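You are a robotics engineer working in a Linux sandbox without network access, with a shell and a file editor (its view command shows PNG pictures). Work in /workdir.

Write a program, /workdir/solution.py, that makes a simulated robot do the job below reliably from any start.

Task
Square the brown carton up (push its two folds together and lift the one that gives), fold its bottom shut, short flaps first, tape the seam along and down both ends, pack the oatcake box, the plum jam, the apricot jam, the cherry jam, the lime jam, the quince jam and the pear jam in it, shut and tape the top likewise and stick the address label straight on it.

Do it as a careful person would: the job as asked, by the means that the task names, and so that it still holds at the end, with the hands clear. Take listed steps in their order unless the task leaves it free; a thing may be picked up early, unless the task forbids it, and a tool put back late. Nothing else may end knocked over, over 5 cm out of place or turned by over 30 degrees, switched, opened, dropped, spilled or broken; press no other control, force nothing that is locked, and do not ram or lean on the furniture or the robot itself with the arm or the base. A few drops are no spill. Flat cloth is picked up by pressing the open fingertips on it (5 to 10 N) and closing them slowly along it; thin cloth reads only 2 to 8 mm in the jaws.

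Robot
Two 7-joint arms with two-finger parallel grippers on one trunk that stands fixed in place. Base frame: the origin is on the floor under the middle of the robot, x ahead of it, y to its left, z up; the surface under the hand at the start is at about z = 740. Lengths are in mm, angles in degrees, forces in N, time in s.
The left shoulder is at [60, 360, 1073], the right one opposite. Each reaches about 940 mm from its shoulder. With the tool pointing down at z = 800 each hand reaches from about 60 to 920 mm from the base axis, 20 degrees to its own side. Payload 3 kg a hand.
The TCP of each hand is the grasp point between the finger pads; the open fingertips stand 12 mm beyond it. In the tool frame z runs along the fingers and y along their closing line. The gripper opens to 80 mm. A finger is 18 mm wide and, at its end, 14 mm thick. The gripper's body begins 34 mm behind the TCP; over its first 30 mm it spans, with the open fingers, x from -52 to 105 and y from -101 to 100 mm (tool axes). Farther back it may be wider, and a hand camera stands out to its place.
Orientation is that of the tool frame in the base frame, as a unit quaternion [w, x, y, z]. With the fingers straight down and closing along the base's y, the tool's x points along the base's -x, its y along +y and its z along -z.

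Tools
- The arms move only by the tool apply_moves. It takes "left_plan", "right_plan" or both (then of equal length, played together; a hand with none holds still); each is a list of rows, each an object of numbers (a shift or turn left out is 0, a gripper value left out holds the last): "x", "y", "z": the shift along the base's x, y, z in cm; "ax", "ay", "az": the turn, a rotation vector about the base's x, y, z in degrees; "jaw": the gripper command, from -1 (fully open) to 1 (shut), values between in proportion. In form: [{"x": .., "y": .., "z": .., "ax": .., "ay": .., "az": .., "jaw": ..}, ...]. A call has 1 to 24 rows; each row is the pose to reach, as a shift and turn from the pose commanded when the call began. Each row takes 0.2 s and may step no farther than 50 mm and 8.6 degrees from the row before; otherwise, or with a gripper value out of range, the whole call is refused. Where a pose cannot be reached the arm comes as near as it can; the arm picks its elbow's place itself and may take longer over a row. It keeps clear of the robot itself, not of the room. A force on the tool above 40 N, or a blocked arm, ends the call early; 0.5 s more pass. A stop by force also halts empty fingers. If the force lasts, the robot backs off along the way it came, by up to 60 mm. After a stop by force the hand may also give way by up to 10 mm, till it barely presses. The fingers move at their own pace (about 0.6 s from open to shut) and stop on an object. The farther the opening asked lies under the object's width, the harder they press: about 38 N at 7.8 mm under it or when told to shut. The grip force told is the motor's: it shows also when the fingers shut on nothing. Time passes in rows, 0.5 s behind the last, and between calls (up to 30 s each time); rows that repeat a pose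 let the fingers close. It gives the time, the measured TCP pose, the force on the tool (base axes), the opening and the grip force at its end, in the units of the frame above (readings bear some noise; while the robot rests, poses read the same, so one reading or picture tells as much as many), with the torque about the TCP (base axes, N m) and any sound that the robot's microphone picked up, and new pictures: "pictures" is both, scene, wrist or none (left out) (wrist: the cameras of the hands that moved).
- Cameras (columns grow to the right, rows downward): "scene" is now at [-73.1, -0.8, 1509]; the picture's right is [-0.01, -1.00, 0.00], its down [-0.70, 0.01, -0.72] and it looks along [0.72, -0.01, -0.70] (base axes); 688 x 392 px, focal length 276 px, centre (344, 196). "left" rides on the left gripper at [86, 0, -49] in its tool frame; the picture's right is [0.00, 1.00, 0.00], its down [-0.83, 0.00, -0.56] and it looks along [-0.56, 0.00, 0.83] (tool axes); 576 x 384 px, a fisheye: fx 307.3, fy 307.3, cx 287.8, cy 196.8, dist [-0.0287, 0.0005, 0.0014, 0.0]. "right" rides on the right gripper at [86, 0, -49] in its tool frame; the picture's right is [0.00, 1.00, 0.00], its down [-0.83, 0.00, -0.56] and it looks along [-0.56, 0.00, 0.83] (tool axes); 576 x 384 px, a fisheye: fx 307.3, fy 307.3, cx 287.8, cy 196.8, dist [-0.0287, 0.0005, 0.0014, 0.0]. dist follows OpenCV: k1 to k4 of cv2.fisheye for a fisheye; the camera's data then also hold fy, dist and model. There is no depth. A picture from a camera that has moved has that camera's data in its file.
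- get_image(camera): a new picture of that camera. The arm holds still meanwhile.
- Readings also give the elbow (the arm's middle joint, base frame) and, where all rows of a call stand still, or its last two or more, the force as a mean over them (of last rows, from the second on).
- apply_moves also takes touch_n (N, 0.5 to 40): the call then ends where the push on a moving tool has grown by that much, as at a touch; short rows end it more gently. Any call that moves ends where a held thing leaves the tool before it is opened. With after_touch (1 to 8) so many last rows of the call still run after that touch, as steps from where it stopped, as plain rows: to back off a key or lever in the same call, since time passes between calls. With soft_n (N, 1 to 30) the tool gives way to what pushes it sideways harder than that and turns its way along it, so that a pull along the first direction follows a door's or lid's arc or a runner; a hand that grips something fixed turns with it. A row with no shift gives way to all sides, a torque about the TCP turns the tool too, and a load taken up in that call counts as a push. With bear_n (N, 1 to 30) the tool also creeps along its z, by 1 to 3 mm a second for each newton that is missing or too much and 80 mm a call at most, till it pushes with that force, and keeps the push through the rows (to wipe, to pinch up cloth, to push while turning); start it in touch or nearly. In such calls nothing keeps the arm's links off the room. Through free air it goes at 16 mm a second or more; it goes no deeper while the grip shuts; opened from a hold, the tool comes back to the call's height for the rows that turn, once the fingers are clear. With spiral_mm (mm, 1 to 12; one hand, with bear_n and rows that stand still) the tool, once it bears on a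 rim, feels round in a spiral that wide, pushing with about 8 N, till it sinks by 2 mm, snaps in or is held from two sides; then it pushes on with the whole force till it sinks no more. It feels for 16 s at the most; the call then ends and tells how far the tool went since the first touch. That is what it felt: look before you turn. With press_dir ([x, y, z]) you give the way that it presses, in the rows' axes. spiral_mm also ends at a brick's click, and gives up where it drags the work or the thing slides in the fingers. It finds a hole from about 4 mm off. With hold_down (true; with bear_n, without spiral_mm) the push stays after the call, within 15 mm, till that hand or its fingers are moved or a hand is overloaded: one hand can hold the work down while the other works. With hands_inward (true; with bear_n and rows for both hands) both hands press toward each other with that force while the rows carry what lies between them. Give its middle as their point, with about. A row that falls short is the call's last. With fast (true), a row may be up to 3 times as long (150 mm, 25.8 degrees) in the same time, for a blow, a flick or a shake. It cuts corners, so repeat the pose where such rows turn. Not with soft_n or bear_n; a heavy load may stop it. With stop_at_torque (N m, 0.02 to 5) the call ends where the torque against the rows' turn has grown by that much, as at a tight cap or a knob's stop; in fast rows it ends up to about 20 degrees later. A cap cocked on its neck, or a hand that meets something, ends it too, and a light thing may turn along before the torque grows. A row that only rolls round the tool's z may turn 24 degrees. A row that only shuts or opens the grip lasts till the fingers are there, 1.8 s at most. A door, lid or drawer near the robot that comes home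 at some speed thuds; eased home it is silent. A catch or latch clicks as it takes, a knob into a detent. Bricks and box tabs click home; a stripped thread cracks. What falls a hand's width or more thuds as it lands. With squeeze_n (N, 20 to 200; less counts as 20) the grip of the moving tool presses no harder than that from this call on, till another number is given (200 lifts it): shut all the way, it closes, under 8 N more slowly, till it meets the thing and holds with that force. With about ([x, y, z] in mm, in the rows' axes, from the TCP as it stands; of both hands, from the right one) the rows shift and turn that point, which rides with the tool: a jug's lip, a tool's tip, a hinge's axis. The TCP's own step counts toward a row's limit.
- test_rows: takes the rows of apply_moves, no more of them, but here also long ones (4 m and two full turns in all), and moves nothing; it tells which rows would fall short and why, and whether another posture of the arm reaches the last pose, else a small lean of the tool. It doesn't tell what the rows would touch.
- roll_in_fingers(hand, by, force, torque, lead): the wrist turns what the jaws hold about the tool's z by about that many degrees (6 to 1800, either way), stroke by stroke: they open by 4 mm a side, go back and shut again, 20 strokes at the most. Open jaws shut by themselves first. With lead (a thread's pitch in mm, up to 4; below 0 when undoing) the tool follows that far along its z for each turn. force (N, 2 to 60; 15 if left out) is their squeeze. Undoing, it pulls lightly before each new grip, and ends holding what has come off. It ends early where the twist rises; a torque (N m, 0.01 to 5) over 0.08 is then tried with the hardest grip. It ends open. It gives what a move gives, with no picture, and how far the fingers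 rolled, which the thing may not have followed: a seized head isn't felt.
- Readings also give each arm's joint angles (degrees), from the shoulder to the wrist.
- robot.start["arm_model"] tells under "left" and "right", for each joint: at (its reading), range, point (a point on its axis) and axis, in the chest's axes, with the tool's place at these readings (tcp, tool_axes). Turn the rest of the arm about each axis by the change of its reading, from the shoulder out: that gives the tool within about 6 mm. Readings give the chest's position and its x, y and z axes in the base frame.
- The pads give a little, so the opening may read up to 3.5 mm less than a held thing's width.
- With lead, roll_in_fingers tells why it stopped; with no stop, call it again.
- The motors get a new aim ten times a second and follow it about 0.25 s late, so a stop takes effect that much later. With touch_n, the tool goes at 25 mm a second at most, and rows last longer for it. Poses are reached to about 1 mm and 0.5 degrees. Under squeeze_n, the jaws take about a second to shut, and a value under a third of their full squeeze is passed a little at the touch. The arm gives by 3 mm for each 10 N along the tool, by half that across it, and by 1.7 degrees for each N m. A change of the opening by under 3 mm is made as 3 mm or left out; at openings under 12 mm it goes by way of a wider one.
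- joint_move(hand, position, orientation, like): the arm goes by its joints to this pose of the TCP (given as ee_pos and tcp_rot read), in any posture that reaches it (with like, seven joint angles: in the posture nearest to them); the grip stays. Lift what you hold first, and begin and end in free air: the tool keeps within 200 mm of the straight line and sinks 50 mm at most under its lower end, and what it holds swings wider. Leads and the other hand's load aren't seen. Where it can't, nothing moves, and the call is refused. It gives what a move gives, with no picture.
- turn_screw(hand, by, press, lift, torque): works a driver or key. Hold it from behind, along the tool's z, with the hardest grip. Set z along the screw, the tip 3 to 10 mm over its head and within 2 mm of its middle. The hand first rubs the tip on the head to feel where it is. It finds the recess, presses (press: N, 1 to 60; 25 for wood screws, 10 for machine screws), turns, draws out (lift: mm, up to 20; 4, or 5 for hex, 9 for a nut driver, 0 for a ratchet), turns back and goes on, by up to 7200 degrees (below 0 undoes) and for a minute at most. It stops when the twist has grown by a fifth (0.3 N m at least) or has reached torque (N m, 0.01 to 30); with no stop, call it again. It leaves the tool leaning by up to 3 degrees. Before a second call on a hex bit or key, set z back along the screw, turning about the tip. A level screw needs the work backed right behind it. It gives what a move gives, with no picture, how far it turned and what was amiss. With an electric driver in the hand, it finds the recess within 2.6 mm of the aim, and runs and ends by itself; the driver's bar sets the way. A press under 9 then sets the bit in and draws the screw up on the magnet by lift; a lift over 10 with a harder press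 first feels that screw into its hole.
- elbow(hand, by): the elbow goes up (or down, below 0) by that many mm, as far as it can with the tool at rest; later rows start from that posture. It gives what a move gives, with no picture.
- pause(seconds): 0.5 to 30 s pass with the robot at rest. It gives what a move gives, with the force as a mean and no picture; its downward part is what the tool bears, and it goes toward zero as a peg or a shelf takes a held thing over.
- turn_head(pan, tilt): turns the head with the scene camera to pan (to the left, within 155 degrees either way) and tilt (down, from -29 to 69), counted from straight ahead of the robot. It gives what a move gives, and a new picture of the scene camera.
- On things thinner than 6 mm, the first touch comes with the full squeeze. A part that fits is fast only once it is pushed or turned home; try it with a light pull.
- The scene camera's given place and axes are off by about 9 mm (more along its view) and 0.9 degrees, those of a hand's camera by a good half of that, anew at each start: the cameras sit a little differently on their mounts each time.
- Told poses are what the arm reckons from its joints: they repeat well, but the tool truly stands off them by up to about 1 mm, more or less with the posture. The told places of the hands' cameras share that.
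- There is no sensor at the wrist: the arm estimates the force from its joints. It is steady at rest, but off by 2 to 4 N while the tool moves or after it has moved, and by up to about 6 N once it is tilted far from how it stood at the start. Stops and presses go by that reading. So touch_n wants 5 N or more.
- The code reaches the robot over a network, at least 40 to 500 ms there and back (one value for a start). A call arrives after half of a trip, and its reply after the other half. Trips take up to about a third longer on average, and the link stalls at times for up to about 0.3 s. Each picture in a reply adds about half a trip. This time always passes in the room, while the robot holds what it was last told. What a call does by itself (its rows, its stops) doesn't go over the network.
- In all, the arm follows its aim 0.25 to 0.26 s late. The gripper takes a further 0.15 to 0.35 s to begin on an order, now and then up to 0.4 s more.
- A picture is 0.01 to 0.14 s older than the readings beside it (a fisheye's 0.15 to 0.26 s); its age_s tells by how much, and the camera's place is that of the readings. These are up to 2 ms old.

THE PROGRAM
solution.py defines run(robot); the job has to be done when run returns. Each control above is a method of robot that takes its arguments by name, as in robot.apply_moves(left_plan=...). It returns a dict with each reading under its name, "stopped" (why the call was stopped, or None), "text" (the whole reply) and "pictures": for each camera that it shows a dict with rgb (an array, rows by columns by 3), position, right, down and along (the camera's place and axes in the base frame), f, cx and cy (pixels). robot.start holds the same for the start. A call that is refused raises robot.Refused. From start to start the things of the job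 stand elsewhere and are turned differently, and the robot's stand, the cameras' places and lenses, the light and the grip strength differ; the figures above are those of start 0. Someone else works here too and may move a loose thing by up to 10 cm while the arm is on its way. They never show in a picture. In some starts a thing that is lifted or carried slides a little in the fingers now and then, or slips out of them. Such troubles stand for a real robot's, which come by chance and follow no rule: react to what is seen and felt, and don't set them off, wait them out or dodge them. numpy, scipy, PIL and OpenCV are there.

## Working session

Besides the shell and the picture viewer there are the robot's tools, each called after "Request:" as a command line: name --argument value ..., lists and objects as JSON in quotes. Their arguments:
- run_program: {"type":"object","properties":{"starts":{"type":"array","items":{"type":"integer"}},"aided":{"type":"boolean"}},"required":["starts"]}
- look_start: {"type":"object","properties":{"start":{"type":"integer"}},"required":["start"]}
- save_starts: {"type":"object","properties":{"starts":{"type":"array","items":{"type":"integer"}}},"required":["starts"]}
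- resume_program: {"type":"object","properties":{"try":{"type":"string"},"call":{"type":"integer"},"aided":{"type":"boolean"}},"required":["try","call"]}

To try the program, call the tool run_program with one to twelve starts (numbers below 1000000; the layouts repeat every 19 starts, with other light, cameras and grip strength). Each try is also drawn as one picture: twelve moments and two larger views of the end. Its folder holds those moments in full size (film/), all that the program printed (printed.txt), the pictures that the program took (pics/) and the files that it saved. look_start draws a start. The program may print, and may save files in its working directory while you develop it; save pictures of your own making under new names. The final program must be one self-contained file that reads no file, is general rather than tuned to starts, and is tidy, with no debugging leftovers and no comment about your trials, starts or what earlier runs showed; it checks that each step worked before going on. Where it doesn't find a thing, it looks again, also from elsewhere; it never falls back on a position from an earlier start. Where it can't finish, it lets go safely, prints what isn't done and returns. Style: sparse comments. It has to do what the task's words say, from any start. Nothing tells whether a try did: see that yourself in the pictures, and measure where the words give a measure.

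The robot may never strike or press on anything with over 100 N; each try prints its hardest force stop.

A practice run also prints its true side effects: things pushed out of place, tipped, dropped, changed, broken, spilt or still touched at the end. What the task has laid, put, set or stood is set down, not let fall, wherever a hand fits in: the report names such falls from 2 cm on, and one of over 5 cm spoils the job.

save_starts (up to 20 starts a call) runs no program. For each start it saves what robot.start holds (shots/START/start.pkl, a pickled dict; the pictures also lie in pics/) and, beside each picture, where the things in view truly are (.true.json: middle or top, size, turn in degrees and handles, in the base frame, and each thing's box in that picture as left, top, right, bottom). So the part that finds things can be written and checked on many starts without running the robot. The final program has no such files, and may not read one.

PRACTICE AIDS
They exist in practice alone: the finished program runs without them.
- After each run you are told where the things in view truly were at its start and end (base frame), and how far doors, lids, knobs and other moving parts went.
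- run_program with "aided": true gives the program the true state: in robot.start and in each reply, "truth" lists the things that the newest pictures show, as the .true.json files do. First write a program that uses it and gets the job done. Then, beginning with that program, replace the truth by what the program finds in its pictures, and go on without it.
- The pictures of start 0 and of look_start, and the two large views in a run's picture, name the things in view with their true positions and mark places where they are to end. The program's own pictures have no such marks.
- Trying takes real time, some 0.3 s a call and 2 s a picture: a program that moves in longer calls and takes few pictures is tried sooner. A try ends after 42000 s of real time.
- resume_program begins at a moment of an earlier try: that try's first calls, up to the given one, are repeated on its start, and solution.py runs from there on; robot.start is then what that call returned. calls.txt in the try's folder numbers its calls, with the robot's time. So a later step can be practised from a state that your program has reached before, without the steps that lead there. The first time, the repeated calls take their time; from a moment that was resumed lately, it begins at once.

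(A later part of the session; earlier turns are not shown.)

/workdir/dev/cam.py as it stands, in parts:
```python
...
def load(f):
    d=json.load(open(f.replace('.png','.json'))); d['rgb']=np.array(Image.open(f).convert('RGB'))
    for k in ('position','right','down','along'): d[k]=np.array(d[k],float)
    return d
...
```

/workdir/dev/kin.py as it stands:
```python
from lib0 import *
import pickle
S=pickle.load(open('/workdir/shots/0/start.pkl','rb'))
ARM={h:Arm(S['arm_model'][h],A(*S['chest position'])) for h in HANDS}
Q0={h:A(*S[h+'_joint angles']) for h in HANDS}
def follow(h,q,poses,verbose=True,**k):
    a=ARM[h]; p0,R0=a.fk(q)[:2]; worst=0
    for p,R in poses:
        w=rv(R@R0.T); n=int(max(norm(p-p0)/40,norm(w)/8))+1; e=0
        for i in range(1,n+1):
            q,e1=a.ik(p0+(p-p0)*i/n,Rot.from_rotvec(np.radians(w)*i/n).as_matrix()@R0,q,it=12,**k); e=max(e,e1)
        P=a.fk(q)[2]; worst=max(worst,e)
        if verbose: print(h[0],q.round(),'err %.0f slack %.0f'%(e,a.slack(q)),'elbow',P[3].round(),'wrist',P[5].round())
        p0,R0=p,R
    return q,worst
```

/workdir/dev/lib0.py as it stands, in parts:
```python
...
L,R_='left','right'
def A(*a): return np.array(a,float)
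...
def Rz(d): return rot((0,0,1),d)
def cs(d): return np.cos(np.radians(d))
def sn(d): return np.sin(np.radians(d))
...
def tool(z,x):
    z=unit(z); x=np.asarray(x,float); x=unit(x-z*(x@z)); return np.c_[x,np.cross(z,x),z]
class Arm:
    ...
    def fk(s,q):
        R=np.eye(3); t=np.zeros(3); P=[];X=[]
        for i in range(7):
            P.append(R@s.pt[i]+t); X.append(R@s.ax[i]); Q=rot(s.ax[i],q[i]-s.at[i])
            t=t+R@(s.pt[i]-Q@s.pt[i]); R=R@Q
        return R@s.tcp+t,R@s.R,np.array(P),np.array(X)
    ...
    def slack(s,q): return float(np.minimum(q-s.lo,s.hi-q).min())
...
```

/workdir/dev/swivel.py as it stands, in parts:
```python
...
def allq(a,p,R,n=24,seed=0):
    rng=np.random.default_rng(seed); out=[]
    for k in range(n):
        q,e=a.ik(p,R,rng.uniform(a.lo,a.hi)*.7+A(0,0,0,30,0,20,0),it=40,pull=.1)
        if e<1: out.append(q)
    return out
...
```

```bash
cd /workdir/dev; cat swivel.py | head -30; python3 -c "
from kin import *
print(ARM[L].lo,ARM[L].hi); print(ARM[R_].lo,ARM[R_].hi); print(ARM[L].fk(Q0[L])[2].round())
import json,glob
for k in range(19):
    T={}
    for f in glob.glob(f'/workdir/shots/{k}/pics/*.true.json'):
        d=json.load(open(f)); d=d if isinstance(d,list) else d.get('things',d)
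        for t in d: T[t['name']]=t
    g=lambda n:(tuple(int(v) for v in T[n]['centre'][:2])+(int(T[n]['yaw']),)) if n in T else None
    print(k,'C',g('brown carton'),'lab',g('address label'),'gun',g('blue tape gun'),'oat',g('oatcake box'),[g(n+' jam') and g(n+' jam')[:2] for n in ('plum','apricot','cherry','lime','quince','pear')],g('carton leaflet'),T['plum jam']['centre'][2] if 'plum jam' in T else '')
"
```

```text
from kin import *
def allq(a,p,R,n=24,seed=0):
    rng=np.random.default_rng(seed); out=[]
    for k in range(n):
        q,e=a.ik(p,R,rng.uniform(a.lo,a.hi)*.7+A(0,0,0,30,0,20,0),it=40,pull=.1)
        if e<1: out.append(q)
    return out
def best(a,p,R,q,n=8):
    for _ in range(n): q,e=a.ik(p,R,q,it=10,pull=.15)
    return q,e
[-164.  -99. -164.    6. -164.  -33. -209.] [164.  99. 164. 174. 164. 179. 119.]
[-164.  -99. -164.    6. -164.  -33. -209.] [164.  99. 164. 174. 164. 179. 119.]
[[  60.  360. 1073.]
 [  60.  360. 1073.]
 [  33.  363. 1388.]
 [ 114.  351. 1395.]
 [ 495.  295. 1313.]
 [ 495.  295. 1313.]
 [ 581.  282. 1206.]]
0 C None lab (845, 295, -90) gun (834, -371, 10) oat (719, 250, 57) [(765, 368), (563, 234), (625, 432), (599, -341), (593, -466), (690, -287)] None 772.0
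1 C None lab (845, 295, -90) gun None oat (757, 382, -108) [(760, 281), (591, 350), (689, 275), (620, -370), (569, -447), (690, -287)] None 772.0
2 C None lab (845, 295, -90) gun None oat (702, 441, 43) [(598, 283), (742, 327), (753, 247), (595, -256), (587, -429), (690, -287)] None 772.0
3 C (689, 77, -90) lab (940, 268, -81) gun None oat (792, 325, 31) [(791, 431), (599, 344), (680, 261), (598, -289), (630, -397), (684, -254)] None 772.0
4 C None lab (825, 400, -84) gun None oat (757, 282, -168) [(640, 406), (551, 382), (608, 544), (584, -193), (609, -327), (786, -193)] None 772.0
5 C None lab (444, 736, -50) gun None oat (323, 628, 107) [(411, 362), (291, 507), (255, 766), (709, 136), (807, 29), (735, 278)] None 772.0
6 C None lab (845, 295, -90) gun None oat (779, 420, -142) [(603, 416), (761, 245), (673, 249), (611, -329), (556, -448), (690, -287)] None 772.0
7 C None lab (892, 294, -61) gun None oat (751, 294, 87) [(617, 341), (612, 468), (640, 241), (604, -287), (634, -403), (792, -257)] None 772.0
8 C (720, 170, -90) lab (845, 395, -90) gun None oat (715, 450, -6) [(703, 516), (584, 451), (720, 356), (598, -366), (588, -277), (690, -187)] None 772.0
9 C None lab (845, 295, -90) gun None oat (659, 442, 43) [(613, 284), (559, 390), (690, 257), (605, -287), (577, -427), (690, -287)] None 772.0
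10 C (720, 70, -90) lab (845, 295, -90) gun None oat (591, 286, -71) [(817, 415), (722, 248), (639, 424), (567, -307), (597, -423), (690, -287)] None 772.0
11 C None lab (931, 382, -84) gun None oat (666, 417, -14) [(776, 540), (664, 530), (787, 362), (650, -210), (644, -322), (732, -204)] None 772.0
12 C None lab (845, 295, -90) gun None oat (806, 414, 142) [(901, 144), (560, 375), (750, 246), (560, -296), (558, -387), (690, -287)] None 772.0
13 C (665, 173, -67) lab (877, 376, -98) gun None oat (619, 498, 0) [(716, 401), (744, 552), (951, 234), (592, -159), (584, -284), (756, -166)] None 772.0
14 C None lab (865, 324, -95) gun (856, -295, 4) oat (723, 428, -12) [(598, 420), (602, 526), (663, 308), (613, -225), (582, -362), (702, -201)] None 772.0
15 C (695, 106, -78) lab (941, 284, -77) gun None oat (783, 423, 158) [(661, 293), (664, 400), (781, 303), (650, -226), (674, -336), (736, -227)] None 772.0
16 C (720, 70, -90) lab (845, 295, -90) gun None oat (676, 333, -54) [(680, 443), (567, 257), (910, 162), (558, -276), (556, -380), (618, -466)] None 772.0
17 C (673, 122, -85) lab (908, 235, -86) gun None oat (713, 482, 71) [(614, 305), (632, 418), (704, 311), (598, -223), (613, -435), (715, -196)] None 772.0
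18 C (709, 76, -82) lab (849, 312, -93) gun None oat (593, 427, 117) [(741, 314), (816, 455), (610, 269), (604, -282), (587, -358), (683, -286)] None 772.0
```

```bash
cd /workdir/dev; cat > t2.py <<'E'
from swivel import *
def labR(p,yaw=0,side=1): return Rz(yaw)@tool((cs(p),0,-sn(p)),(0,side,0))
for (x,y,yaw) in ((798,295,0),(895,272,13),(778,395,6),(851,271,29),(830,383,-8)):
  for p in (32,45):
    for side in (1,-1):
        qs=allq(ARM[L],A(x,y,815),labR(p,yaw,side),n=30)
        seen=[]
        for q in sorted(qs,key=lambda q:-ARM[L].slack(q)):
            k=(q[4]>0,abs(q[4])>90)
            if k in seen: continue
            seen.append(k); P=ARM[L].fk(q)[2]
            if side==1 or len(seen)==1: print((x,y,yaw),p,side,q.round(),'slack %.0f'%ARM[L].slack(q),'elbow',P[3].round(),'wrist',P[5].round())
E
python3 t2.py
```

```text
(798, 295, 0) 32 1 [ -40.   65.   50.   96. -153.   30.   22.] slack 11 elbow [ 336.  511. 1161.] wrist [640. 376. 953.]
(798, 295, 0) 32 1 [-115.  -88.  112.   95.  153.   28. -166.] slack 11 elbow [ 262.  104. 1051.] wrist [612. 209. 907.]
(798, 295, 0) 32 -1 [-115.  -88.  112.   95.  153.   28.   13.] slack 11 elbow [ 262.  105. 1053.] wrist [612. 209. 908.]
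(798, 295, 0) 45 1 [ -30.   57.   37.   92. -121.   18.    5.] slack 42 elbow [ 345.  469. 1189.] wrist [657. 383. 967.]
(798, 295, 0) 45 1 [  40.   59.  -34.   89.  120.    8. -177.] slack 32 elbow [ 324.  200. 1180.] wrist [648. 207. 958.]
(798, 295, 0) 45 1 [ 13.  50.  -8. 105.   4. -20. -84.] slack 13 elbow [ 351.  305. 1211.] wrist [590. 304. 900.]
(798, 295, 0) 45 1 [ 17.  51. -16. 105. -11. -20. -66.] slack 13 elbow [ 350.  295. 1209.] wrist [595. 330. 904.]
(798, 295, 0) 45 -1 [ 29.  55. -20.  85. 124.   0. -11.] slack 33 elbow [ 339.  239. 1192.] wrist [664. 209. 973.]
(895, 272, 13) 32 1 [  -4.   64.   13.   66. -117.   21.   26.] slack 35 elbow [ 380.  363. 1137.] wrist [726. 314. 957.]
(895, 272, 13) 32 1 [ 30.  75. -48.  65. -68.  -7.  29.] slack 24 elbow [ 367.  253. 1102.] wrist [729. 312. 961.]
(895, 272, 13) 32 1 [ 35.  77. -40.  75.  18. -12. -56.] slack 21 elbow [ 354.  219. 1083.] wrist [675. 272. 863.]
(895, 272, 13) 32 1 [-132.  -96.  115.   63.  100.    8. -108.] slack 3 elbow [ 325.  181. 1006.] wrist [687. 197. 854.]
(895, 272, 13) 32 -1 [   1.   64.    5.   65. -113.   18. -151.] slack 35 elbow [ 380.  347. 1138.] wrist [729. 313. 961.]
(895, 272, 13) 45 1 [  8.  63.  -8.  69. -58.   9. -15.] slack 36 elbow [ 377.  324. 1141.] wrist [717. 318. 945.]
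(895, 272, 13) 45 1 [ 25.  67. -27.  75.   0.   1. -54.] slack 32 elbow [ 365.  258. 1128.] wrist [692. 278. 911.]
(895, 272, 13) 45 1 [-13.  68.  28.  67. -94.  26.  -8.] slack 31 elbow [ 380.  396. 1126.] wrist [725. 322. 953.]
(895, 272, 13) 45 1 [-131.  -94.  110.   67.   94.   26. -101.] slack 5 elbow [ 325.  176. 1024.] wrist [696. 209. 900.]
(895, 272, 13) 45 -1 [  -5.   65.   14.   67.  -82.   19. -188.] slack 21 elbow [ 380.  369. 1136.] wrist [724. 322. 953.]
(778, 395, 6) 32 1 [-120.  -86.  112.  101.  156.   32. -172.] slack 8 elbow [ 283.  122. 1063.] wrist [606. 289. 914.]
(778, 395, 6) 32 1 [ 125.  -68. -124.  102. -156.   33.   17.] slack 8 elbow [ 292.  577. 1150.] wrist [609. 462. 947.]
(778, 395, 6) 32 -1 [ -58.   71.   59.  102. -156.   34. -167.] slack 8 elbow [ 286.  588. 1134.] wrist [605. 463. 942.]
(778, 395, 6) 45 1 [ -43.   56.   41.   97. -126.   19.    7.] slack 38 elbow [ 315.  523. 1196.] wrist [630. 467. 969.]
(778, 395, 6) 45 1 [  40.   59.  -43.   95.  126.   15. -178.] slack 31 elbow [ 328.  209. 1183.] wrist [640. 292. 960.]
(778, 395, 6) 45 1 [  3.  48.  -5. 110.   2. -23. -85.] slack 10 elbow [ 350.  354. 1224.] wrist [570. 380. 899.]
(778, 395, 6) 45 1 [  9.  49. -16. 109. -14. -23. -65.] slack 10 elbow [ 350.  336. 1220.] wrist [573. 411. 905.]
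(778, 395, 6) 45 -1 [ 25.  52. -25.  91. 132.   5. -17.] slack 32 elbow [ 342.  266. 1208.] wrist [660. 298. 980.]
(851, 271, 29) 32 1 [  -0.   56.   13.   81. -109.   39.   34.] slack 43 elbow [ 367.  344. 1183.] wrist [685. 262. 966.]
(851, 271, 29) 32 1 [ 27.  59. -26.  80. -84.  19.  37.] slack 40 elbow [ 352.  253. 1173.] wrist [688. 261. 970.]
(851, 271, 29) 32 1 [-128.  -80.  123.   88.    9.   -1.  -23.] slack 19 elbow [ 312.  152. 1085.] wrist [642. 248. 896.]
(851, 271, 29) 32 -1 [  15.   56.   -8.   80.  -97.   28. -143.] slack 43 elbow [ 360.  293. 1183.] wrist [688. 261. 969.]
(851, 271, 29) 45 1 [ -4.  57.  16.  79. -89.  33.  14.] slack 42 elbow [ 368.  359. 1181.] wrist [694. 282. 976.]
(851, 271, 29) 45 1 [ -17.   62.   35.   79. -102.   43.   13.] slack 37 elbow [ 371.  403. 1163.] wrist [693. 282. 975.]
(851, 271, 29) 45 1 [ 41.  66. -42.  86.   2.   7. -32.] slack 33 elbow [ 334.  196. 1143.] wrist [658. 249. 928.]
(851, 271, 29) 45 -1 [  -3.   56.   15.   79.  -88.   32. -166.] slack 43 elbow [ 368.  356. 1182.] wrist [694. 282. 976.]
(830, 383, -8) 32 1 [ 128.  -82. -120.   83. -148.   15.  -10.] slack 16 elbow [ 312.  568. 1078.] wrist [661. 495. 912.]
(830, 383, -8) 32 1 [  44.   72.  -55.   91.  148.   36. -194.] slack 15 elbow [ 334.  191. 1127.] wrist [655. 321. 942.]
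(830, 383, -8) 32 1 [ -25.   63.   27.   97.   -5.  -30. -116.] slack 3 elbow [ 362.  457. 1151.] wrist [609. 375. 858.]
(830, 383, -8) 32 1 [ 147.  -68. -138.   97.    8.  -30. -141.] slack 3 elbow [ 355.  486. 1133.] wrist [618. 344. 878.]
(830, 383, -8) 32 -1 [ 16.  54. -19.  85. 145.  20. -46.] slack 19 elbow [ 357.  305. 1197.] wrist [681. 342. 978.]
(830, 383, -8) 45 1 [ -36.   64.   34.   83. -103.    5.  -27.] slack 35 elbow [ 341.  507. 1150.] wrist [668. 485. 933.]
(830, 383, -8) 45 1 [  28.   59.  -33.   86.  113.   20. -183.] slack 26 elbow [ 351.  255. 1177.] wrist [676. 316. 964.]
(830, 383, -8) 45 1 [ -16.   55.   14.   97.   -9.  -14. -100.] slack 19 elbow [ 358.  423. 1190.] wrist [622. 397. 900.]
(830, 383, -8) 45 1 [ -18.   55.   22.   97.   15.  -14. -126.] slack 19 elbow [ 358.  424. 1189.] wrist [628. 359. 911.]
(830, 383, -8) 45 -1 [ 14.  54. -14.  84. 106.  10. -10.] slack 43 elbow [ 359.  304. 1193.] wrist [684. 316. 972.]
```

```bash
cd /workdir; ls; ls dev; ls runs | tail -5; wc -l dev/*.py; cat dev/mk.sh
```

```text
dev
pics
runs
shots
solution.py
start0
v
cam.py
e1.py
flap.py
flap2.py
flap3.py
flip.py
kin.py
last.sh
lib0.py
mk.sh
pack.py
sheet.py
swivel.py
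t1.py
t2.py
tape.py
top.py
turn.py
057_start0
058_start0
059_start0
060_start0
061_start0
   35 dev/cam.py
   14 dev/e1.py
   76 dev/flap.py
   46 dev/flap2.py
   38 dev/flap3.py
   27 dev/flip.py
   15 dev/kin.py
  129 dev/lib0.py
   41 dev/pack.py
   12 dev/sheet.py
   10 dev/swivel.py
   10 dev/t1.py
   12 dev/t2.py
   15 dev/tape.py
   50 dev/top.py
    6 dev/turn.py
  536 total
#!/bin/bash
cd /workdir/dev; cat lib0.py turn.py flap.py flap2.py flap3.py tape.py flip.py pack.py top.py e1.py > /workdir/solution.py
```

```bash
cd /workdir; cat dev/lib0.py dev/e1.py
```

```text
import numpy as np, cv2, time, json, os, sys
from scipy.spatial.transform import Rotation as Rot
np.set_printoptions(precision=1,suppress=True,linewidth=200)
HANDS=('left','right')
L,R_='left','right'
def A(*a): return np.array(a,float)
def norm(v): return float(np.linalg.norm(v))
def unit(v): v=np.asarray(v,float); return v/np.linalg.norm(v)
def rot(axis,deg):
    x,y,z=unit(axis); a=np.radians(deg); K=np.array([[0,-z,y],[z,0,-x],[-y,x,0]])
    return np.eye(3)+np.sin(a)*K+(1-np.cos(a))*K@K
def Rx(d): return rot((1,0,0),d)
def Ry(d): return rot((0,1,0),d)
def Rz(d): return rot((0,0,1),d)
def cs(d): return np.cos(np.radians(d))
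def sn(d): return np.sin(np.radians(d))
DOWN=np.diag([-1.,1,-1])
def q2R(q): return Rot.from_quat([q[1],q[2],q[3],q[0]]).as_matrix()
def R2q(R): x,y,z,w=Rot.from_matrix(R).as_quat(); return [float(w),float(x),float(y),float(z)]
def rv(R): return np.degrees(Rot.from_matrix(R).as_rotvec())
def tool(z,x):
    z=unit(z); x=np.asarray(x,float); x=unit(x-z*(x@z)); return np.c_[x,np.cross(z,x),z]
class Arm:
    def __init__(s,m,chest):
        s.at=A(*m['at']); s.lo,s.hi=np.array(m['range']).T; s.pt=np.array(m['point'])+chest
        s.ax=np.array([unit(a) for a in m['axis']]); s.tcp=A(*m['tcp'])+chest; s.R=Rot.from_matrix(np.array(m['tool_axes']).T).as_matrix()
    def fk(s,q):
        R=np.eye(3); t=np.zeros(3); P=[];X=[]
        for i in range(7):
            P.append(R@s.pt[i]+t); X.append(R@s.ax[i]); Q=rot(s.ax[i],q[i]-s.at[i])
            t=t+R@(s.pt[i]-Q@s.pt[i]); R=R@Q
        return R@s.tcp+t,R@s.R,np.array(P),np.array(X)
    def ik(s,p,R,q0,it=60,pull=0.03,margin=2):
        q=np.array(q0,float); mid=(s.lo+s.hi)/2; half=(s.hi-s.lo)/2
        for k in range(it):
            a,B,P,X=s.fk(q); e=np.r_[p-a,np.radians(rv(R@B.T))*300]
            if norm(e)<.3 and k>it/3: break
            J=np.r_[np.cross(X,a-P).T,X.T*300]*np.pi/180
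            u=(q-mid)/half; g=-u**7*half*pull*(k<it*.6)
            free=np.ones(7)
            for _ in range(2):
                Jf=J*free; Ji=Jf.T@np.linalg.inv(Jf@Jf.T+.05*np.eye(6)); d=Ji@e+(g-Ji@(Jf@g))*free
                bad=((q+d>s.hi-margin)&(q>=s.hi-margin-1e-6))|((q+d<s.lo+margin)&(q<=s.lo+margin+1e-6))
                if not bad.any(): break
                free[bad]=0
            d*=min(1,15/max(1e-9,abs(d).max())); q=np.clip(q+d,s.lo+margin,s.hi-margin)
        a,B,_,_=s.fk(q)
        return q,norm(np.r_[p-a,np.radians(rv(R@B.T))*300])
    def slack(s,q): return float(np.minimum(q-s.lo,s.hi-q).min())
class Bot:
    def __init__(s,robot):
        s.r=robot; s.strict=True; s.last=robot.start; s.cmd={}; s.sync()
        if 'arm_model' in robot.start: s.arm={h:Arm(robot.start['arm_model'][h],A(*robot.start['chest position'])) for h in HANDS}
    def meas(s,h): return np.array(s.last[h+'_ee_pos']),q2R(s.last[h+'_tcp_rot'])
    def q(s,h): return A(*s.last[h+'_joint angles'])
    def sync(s,hs=HANDS):
        for h in hs: s.cmd[h]=s.meas(h)
    def force(s,h): return np.array(s.last[h+'_contact_force'])
    def width(s,h): return s.last[h+'_gripper_width']
    def notes(s):
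        return ' / '.join(l for l in s.last['text'].split('\n') if not l.startswith(('time_s','left_','right_','chest','head','truth','stops so far')) and 'joints allow' not in l)[:400]
    def path(s,paths,step=40,astep=7,jaw={},hold=0,**kw):
        cur={h:s.cmd[h] for h in paths}; rows={h:[] for h in paths}
        for i in range(len(next(iter(paths.values())))):
            n=1
            for h in paths:
                p,R=paths[h][i][:2]
                n=max(n,int(np.ceil(norm(p-cur[h][0])/step)),int(np.ceil(norm(rv(R@cur[h][1].T))/astep)))
            for h in paths:
                p,R=paths[h][i][:2]; p0,R0=cur[h]; w=rv(R@R0.T)
                for k in range(1,n+1):
                    rows[h].append((p0+(p-p0)*k/n,Rot.from_rotvec(np.radians(w)*k/n).as_matrix()@R0))
                cur[h]=(np.array(p,float),R)
        for h in paths: rows[h]+=[rows[h][-1]]*hold
        N=len(next(iter(rows.values()))); i=0
        while i<N:
            m=min(N-i,20); args={}
            for h in paths:
                p0,R0=s.cmd[h]; Ls=[]
                for p,R in rows[h][i:i+m]:
                    d=(p-p0)/10; w=rv(R@R0.T)
                    row=dict(x=d[0],y=d[1],z=d[2],ax=w[0],ay=w[1],az=w[2])
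                    if h in jaw: row['jaw']=jaw[h]
                    Ls.append({k:float(v) for k,v in row.items()})
                args[h+'_plan']=Ls
            k2=dict(kw)
            if i+m<N: k2.pop('pictures',None)
            s.last=s.r.apply_moves(**args,**k2)
            nt=s.notes()
            if nt.strip(' /') and not nt.endswith('as far along as the tool got'): print('  note:',nt)
            if s.last['stopped']:
                s.sync(paths)
                if 'touch_n' not in kw and s.strict: s.show('STOP'); s.tr(); raise SystemExit
                return False
            for h in paths:
                s.cmd[h]=rows[h][i+m-1]
                e=s.meas(h)[0]-s.cmd[h][0]; a=norm(rv(s.meas(h)[1]@s.cmd[h][1].T))
                if 'bear_n' in kw or 'soft_n' in kw: s.sync([h])
                elif norm(e)>4+.7*norm(s.force(h)) or a>2+2*norm(s.last[h+'_wrist_torque']): print('  off',h,e,round(a,1),s.q(h)); s.sync([h])
            i+=m
        return True
    def go(s,h,p,R=None,jaw=None,**kw):
        return s.path({h:[(np.array(p,float),s.cmd[h][1] if R is None else R)]},jaw={} if jaw is None else {h:jaw},**kw)
    def by(s,h,d,**kw): return s.go(h,s.cmd[h][0]+A(*d),**kw)
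    def go2(s,pl,Rl,pr,Rr,**kw):
        return s.path({'left':[(np.array(pl,float),Rl)],'right':[(np.array(pr,float),Rr)]},**kw)
    def jm(s,h,p,R,like=None):
        s.last=s.r.joint_move(hand=h,position=[float(v) for v in p],orientation=R2q(R),**({} if like is None else {'like':[float(v) for v in like]})); s.sync([h])
    def jaw(s,h,j,n=1,**kw):
        s.last=s.r.apply_moves(**{k+'_plan':[{'jaw':j}]*n for k in ([h] if isinstance(h,str) else h)},**kw)
    def pic(s,c):
        r=s.r.get_image(camera=c); s.truth=r.get('truth'); return r['pictures'][c]
    def show(s,tag=''):
        L=s.last
        print(tag,'t',L['time_s'],*[f"| {h[0]} {A(*L[h+'_ee_pos'])} F{A(*L[h+'_contact_force'])} w{L[h+'_gripper_width']}" for h in HANDS])
    def tr(s,*keys,cam='scene'):
        s.pic(cam); out=[]
        for t in s.truth or []:
            n=t['name'].replace('brown carton','C')
            if any(k in n for k in keys) or not keys and n[0]=='C':
                if 'now' in t: out.append(''.join(w[0] if w!='back' else 'k' for w in n.split()[1:])+f"={t['now']:.1f}")
                elif 'centre' in t: out.append(f"{n} {[int(v) for v in t['centre']]} y{t['yaw']:.0f} t{t['tilt']}")
        print('   T:',' '.join(sorted(out)))
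CAM=A(86,0,-49); CAMR=np.array([[0,1,0],[-.8275,0,-.5614],[-.5614,0,.8275]]).T
def campose(pos,target,down):
    z=unit(A(*target)-A(*pos)); d=A(*down); d=unit(d-z*(d@z)); r=np.cross(d,z)
    R=np.c_[r,d,z]@CAMR.T
    R=Rot.from_matrix(R).as_matrix()
    return A(*pos)-R@CAM,R
def lab(b,tag):
    b.pic('right'); t=[t for t in b.truth if t['name']=='address label']
    print(tag,b.meas(L)[0],'F',b.force(L),'T',b.last['left_wrist_torque'],'w',b.width(L),t and [t[0][k] for k in ('centre','yaw','tilt','foot_top_z')],b.q(L).round(),b.notes())
def labR(p,yaw=0): return Rz(yaw)@tool((cs(p),0,-sn(p)),(0,1,0))
def run(robot):
    b=Bot(robot); b.by(L,(0,0,120))
    fly(b,{R_:campose((740,40,900),(810,295,815),(0,0,1))})
    R=labR(32); p=A(798,295,815)
    fly(b,{L:(p-R[:,2]*60+A(0,0,100),R)},jaw={L:jw(26)}); b.go(L,p+A(-40,0,5)); b.go(L,p,step=8,hold=1); lab(b,'at')
    b.jaw(L,jw(12),n=2); lab(b,'12')
    b.jaw(L,1,n=2,squeeze_n=20); lab(b,'shut')
    b.go(L,p+A(0,0,15),step=4,hold=1); lab(b,'15')
    b.go(L,p+A(-20,0,60),step=8,hold=1); lab(b,'60')
    b.go(L,p+A(-40,0,130),labR(10),step=15,hold=1); lab(b,'130')
```

```bash
cd /workdir; cat dev/turn.py dev/flap.py dev/flap2.py dev/flap3.py
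```

```text
def grips(c,a,off,half,t=25,a0=-65):
    out=[]
    for s in (1,-1):
        R=Ry(a+a0)@tool((0,-s*cs(t),-sn(t)),(0,0,1))
        out+=[c+Ry(a)@A(off[0],s*half,off[1])-R@A(9,0,12),R]
    return out
def jw(w): return float(np.clip(1-w/40,-1,1))
def finger(R,n,side,w):
    k=-R.T@n
    return A(9*np.clip(k[0]*8,-1,1),side*(w/2+7)+7*np.clip(k[1]*8,-1,1),12)
def touch(piv,d,phi,r,R,side=0,w=0):
    e=d*sn(phi)+A(0,0,cs(phi)); n=-d*cs(phi)+A(0,0,sn(phi))
    return piv+e*r+n*2-R@finger(R,n,side,w),R
def rows(b,W,hold=0,**kw):
    # W: hand -> list of (p,R,width)
    N=len(next(iter(W.values()))); W={h:v+[v[-1]]*hold for h,v in W.items()}
    for i in range(0,N+hold,24):
        args={}
        for h in W:
            p0,R0=b.cmd[h]
            args[h+'_plan']=[dict(zip(('x','y','z','ax','ay','az','jaw'),map(float,[*(p-p0)/10,*rv(R@R0.T),jw(w)]))) for p,R,w in W[h][i:i+24]]
        b.last=b.r.apply_moves(**args,**kw)
        if b.last['stopped']: print('  note:',b.notes()); b.show('STOP'); b.tr(); raise SystemExit
        for h in W: b.cmd[h]=W[h][i:i+24][-1][:2]
    return True

T=20
def endR(s,ro,t=T): return Ry(-ro)@tool((0,-s*cs(t),-sn(t)),(0,0,1))
def span(I,al,r):
    ro=al
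    for _ in range(4):
        o=2+11.5*abs(sn(al-ro)); d=A(87-r*sn(al)+o*cs(al),r*cs(al)+o*sn(al))-I
        w=np.sqrt(d@d-11.5**2); ro=np.degrees(np.arctan2(d[1],d[0])-np.arctan2(11.5,w))
    return w-14,ro
def corner(R,w): return R@A(-9,-np.sign(R[0,1])*(w/2+14),12)

def ocorner(R,w): return R@A(-9,np.sign(R[0,1])*w/2,12)
def seam(b):
    b.pic('scene')
    T={t['name'][13:]:t for t in b.truth if t['name'].startswith('brown carton ')}
    t=T['inside']; return A(*t['top'][:2])


def shut(b,c,zp):
    S={L:1,R_:-1}; P={}; xi=22
    for h,s in S.items():
        R=endR(s,30); piv=A(c[0],c[1]+s*122,zp); d=A(0,-s,0); sd=-np.sign(R[0,1])
        P[h]=[touch(piv,d,f,r,R,sd,80) for f,r in zip((0,10,20,30,40,50,60,70,80,90,97),(60,57,53,48,42,36,31,28,26,25,25))]
        for p,_ in P[h]: p[0]=c[0]+xi-corner(R,80)[0]
        P[h].append((P[h][-1][0]-A(0,s*2,9),R))
    b.path({h:[(P[h][0][0]+A(0,s*70,100),P[h][0][1]),(P[h][0][0]+A(0,s*30,0),P[h][0][1])] for h,s in S.items()},jaw={L:-1,R_:-1})
    b.path(P,step=6,hold=2); b.show('97'); b.tr()
    I={h:b.cmd[h][0]+corner(b.cmd[h][1],80) for h in S}
    W={h:[] for h in S}
    for al in (0,5,10,15,20,25,30,35,40,46,53,60):
        w,ro=span(A(xi,-8),al,52-al*.22)
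        for h,s in S.items():
            R=endR(s,ro); prev=W[h][-1][:2] if W[h] else b.cmd[h]
            W[h]+=[(*prev,w),(I[h]-corner(R,w),R,w)]
    rows(b,W,hold=2); b.show(al); b.tr()
    def two(i,o):
        d=o-i; w=np.hypot(d[0],d[2])-14; R=endR(1,np.degrees(np.arctan2(d[2],d[0])))
        return i-corner(R,w),R,w
    def off(h):
        p,R=b.meas(h); b.go(h,p+A(0,0,7),R,step=4); b.show('lifted'); b.by(h,(0,S[h]*45,5),step=12)
    off(L); b.tr()
    y=I[L][1]; i1=A(c[0]-32,y,zp+4-11); O=i1+80*A(cs(33),0,sn(33))
    p,R,w=two(i1,O); b.go(L,p+A(0,45,40),R,jaw=jw(w),hold=1); b.go(L,p+A(0,0,30)); b.go(L,p,step=5,hold=2); b.show('stepped'); b.tr()
    off(R_); b.by(R_,(0,-20,80)); b.show('right off'); b.tr()
    rows(b,{L:[two(i1,i1+80*A(cs(a),0,sn(a))) for a in np.linspace(33,2,12)]},hold=2); b.show('flat'); b.tr()
    o1=i1+80*A(cs(2),0,sn(2))
    i2=o1-A(42,0,0); up=A(0,0,15)
    rows(b,{L:[two(i1+(up+A(0,0,6))*k/3,o1) for k in (1,2,3)]+[two(i1+up+A(i2[0]-i1[0],0,3)*k/9,o1) for k in range(1,10)]},hold=2)
    rows(b,{L:[two(i2+up*k/5,o1) for k in (3,2,1,0)]},hold=2); b.show('narrow'); b.tr()
    c=seam(b); zp+=4; b.go(R_,A(c[0]-110,c[1]-150,zp+150),DOWN,jaw=1)
    piv=A(c[0]-87,c[1]-20,zp)
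    P=[touch(piv,A(1,0,0),a,72-a*.2,DOWN) for a in range(0,91,5)]
    b.go(R_,P[0][0]+A(-20,0,50)); b.go(R_,P[0][0]+A(-20,0,0)); b.path({R_:P+[(P[-1][0]-A(0,0,7),DOWN)]},step=8,hold=2); b.show('front'); b.tr()
    i3=o1-A(93,0,0)
    rows(b,{L:[two(i2+up*k/5,o1) for k in (1,2,3)]+[two(i2+up*.6+(i3-i2)*k/10,o1) for k in range(1,11)]},hold=2)
    rows(b,{L:[two(i3+up*k/5,o1) for k in (2,1,0)]},hold=2); b.show('wide')
    b.by(R_,(0,0,100)); b.tr(); b.show()
S={L:1,R_:-1}
def sideR(s,t=12): return tool((0,-s*sn(t),-cs(t)),(-1,0,0))
def crossR(s,t=28): return tool((0,-s*sn(t),-cs(t)),(0,s,0))
def shorts(b,c,zp,last):
    P={}
    F=np.linspace(0,last,16)
    for h,s in S.items():
        R=sideR(s); piv=A(c[0]+10,c[1]+s*122,zp)
        P[h]=[touch(piv,A(0,-s,0),f,np.interp(f,(0,45,90,135),(58,52,36,28)),R,-s,80) for f in F]
    b.path({h:[(P[h][0][0]+A(0,s*40,90),P[h][0][1]),(P[h][0][0]+A(0,s*20,0),P[h][0][1])] for h,s in S.items()},jaw={L:-1,R_:-1})
    b.path(P,step=12,hold=1); b.show(last); b.tr()
    b.path({h:[P[h][i] for i in (14,12,10,8)]+[(P[h][8][0]+A(0,s*40,110),P[h][0][1])] for h,s in S.items()},step=25); b.tr()
def longs(b,c,zp,F,w=56,f0=0):
    P={}
    for h,s in S.items():
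        R=crossR(s); piv=A(c[0]+s*87,c[1]+s*6,zp); side=-np.sign(R[0,1])*s
        P[h]=[touch(piv,A(-s,0,0),f,62,R,side,w) for f in range(0,91,5)]
    k=f0//5
    fly(b,{h:(A(c[0],c[1]+s*200,zp+170),P[h][k][1]) for h,s in S.items()})
    b.path({h:[(P[h][k][0]+A(s*8,s*20,60),P[h][k][1]),(P[h][k][0]+A(s*8,0,0),P[h][k][1])] for h,s in S.items()},jaw={h:jw(w) for h in S})
    for f in F:
        b.path({h:P[h][k:f//5+1] for h in S},step=8,hold=2); k=f//5+1; b.show(f); b.tr()
def takeover(b,c,w=56,w2=24):
    b.by(R_,(0,-70,-2),step=15); b.show('right aside')
    p,R=b.cmd[L]; xf=p[0]-w/2
    rows(b,{L:[(A(xf+v/2,p[1]+(w-v),p[2]),R,v) for v in np.linspace(w,w2,8)]},hold=2)
    p=b.cmd[L][0]; b.go(L,A(c[0],p[1],p[2]),step=6,hold=1); b.show('over'); b.tr()
    b.by(R_,(0,-60,100)); b.show('held'); b.tr()
def seam(b):
    b.pic('scene')
    T={t['name'][13:]:t for t in b.truth if t['name'].startswith('brown carton')}
    if 'inside' in T: return A(*T['inside']['top'][:2])
    for k,d in (('left wall',(0,-122)),('right wall',(0,122)),('',(87,0)),('back wall',(-87,0))):
        if k in T: return A(*T[k]['centre'][:2])+d
    for k,d in (('front bottom flap',(87,0)),('back bottom flap',(-87,0))):
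        if k in T: return A(*T[k]['pivot'][:2])+d
YAW={L:-53,R_:57}
def split(h,R):
    a=np.cross(A(0,0,-1),R[:,2]); t=a/max(norm(a),1e-9)*np.degrees(np.arctan2(norm(a),-R[2,2]))
    x=(Rot.from_rotvec(np.radians(-t)).as_matrix()@R)[:,0]; y=np.degrees(np.arctan2(-x[1],-x[0]))
    return np.r_[t[:2],(y-YAW[h]+180)%360-180+YAW[h]]
def join(v): return Rot.from_rotvec(np.radians([v[0],v[1],0])).as_matrix()@Rz(v[2])@DOWN
def fly(b,T,**kw):
    V={h:(split(h,b.cmd[h][1]),split(h,T[h][1])) for h in T}
    n=max(1,max(int(np.ceil(max(1.15*norm(V[h][1]-V[h][0])/7,norm(T[h][0]-b.cmd[h][0])/40))) for h in T))
    return b.path({h:[(b.cmd[h][0]+(T[h][0]-b.cmd[h][0])*k/n,join(V[h][0]+(V[h][1]-V[h][0])*k/n)) for k in range(1,n+1)] for h in T},astep=8.3,step=48,**kw)
XI=29
class End:
    """A hand that reaches in over one end of the carton, its fingers astride one long flap."""
    def __init__(s,b,h,e,c,zp): s.b,s.h,s.e,s.s=b,h,e,S[h]; s.o=A(c[0],c[1],zp)
    def R(s,ro): return endR(s.s,s.e*ro)
    def tip(s,R,w): return R@A(-9,-s.e*np.sign(R[0,1])*(w/2+14),12)
    def at(s,i,y,ro,w):
        R=s.R(ro); return s.o+A(s.e*i[0],s.s*y,i[1])-s.tip(R,w),R,w
    def two(s,i,o,y=95):
        d=A(*o)-A(*i); return s.at(i,y,np.degrees(np.arctan2(d[1],d[0])),norm(d)-14)
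    def short(s):
        return [s.at((XI,32),140,15,80),s.at((XI,30),97,15,80),s.at((XI,0),96,15,80),s.at((XI,-11),95,15,80)]
    def pinch(s):
        out=[s.at((XI,-11),95,ro,80) for ro in (18,22,26,30,34)]
        for al in (0,5,10,15,20,25,30,35,40,46,52,58,64):
            w,ro=span(A(XI,-8),al,58-al*.22); out+=[(*out[-1][:2],w),s.at((XI,-11),95,ro,w)]
        return out
    def on(s,al,r): return A(87-r*sn(al)+2*cs(al),4+r*cs(al)+2*sn(al))
    def finish(s,zi):
        K=[((22,-10),s.on(62,35)),((20,zi),s.on(60,38)),((-5,zi),s.on(60,46)),((-28,zi),s.on(62,52)),((-30,zi),s.on(90,52))]
        out=[]
        for (i0,o0),(i1,o1),n in zip(K,K[1:],(4,6,6,8)):
            out+=[s.two(A(*i0)+(A(*i1)-i0)*k/n,o0+(o1-o0)*k/n) for k in range(1,n+1)]
        return out
    def glide(s,i0,o0,i1,o1,n): return [s.two(A(*i0)+(A(*i1)-i0)*k/n,A(*o0)+(A(*o1)-o0)*k/n) for k in range(1,n+1)]
def state(b,tag):
    b.show(tag); c=seam(b)
    print('    ',c,[(''.join(w[0] if w!='back' else 'k' for w in t['name'].split()[2:]),t['now']) for t in b.truth if 'now' in t],[t['yaw'] for t in b.truth if t['name']=='brown carton'])
def shut3(b,c,zp):
    shorts(b,c,zp,105); c=seam(b)
    E={L:End(b,L,-1,c,zp),R_:End(b,R_,1,c,zp)}; l,r=E[L],E[R_]
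    P={h:E[h].short() for h in S}
    b.path({h:[(P[h][0][0]+A(0,s*60,140),P[h][0][1]),(P[h][0][0]+A(0,s*20,0),P[h][0][1])] for h,s in S.items()},jaw={L:-1,R_:-1})
    b.path(P,step=8,hold=2); state(b,'short')
    W={h:E[h].pinch() for h in S}; print([round(w[2]) for w in W[L]])
    rows(b,W,hold=2); state(b,'pinch')
    rows(b,{h:W[h][-2:-15:-2] for h in S},hold=2); state(b,'back')
    b.path({h:[(b.cmd[h][0]+A(0,0,8),b.cmd[h][1]),(b.cmd[h][0]+A(0,s*45,12),b.cmd[h][1]),(b.cmd[h][0]+A(0,s*90,90),b.cmd[h][1])] for h,s in S.items()},step=12); state(b,'out')
```

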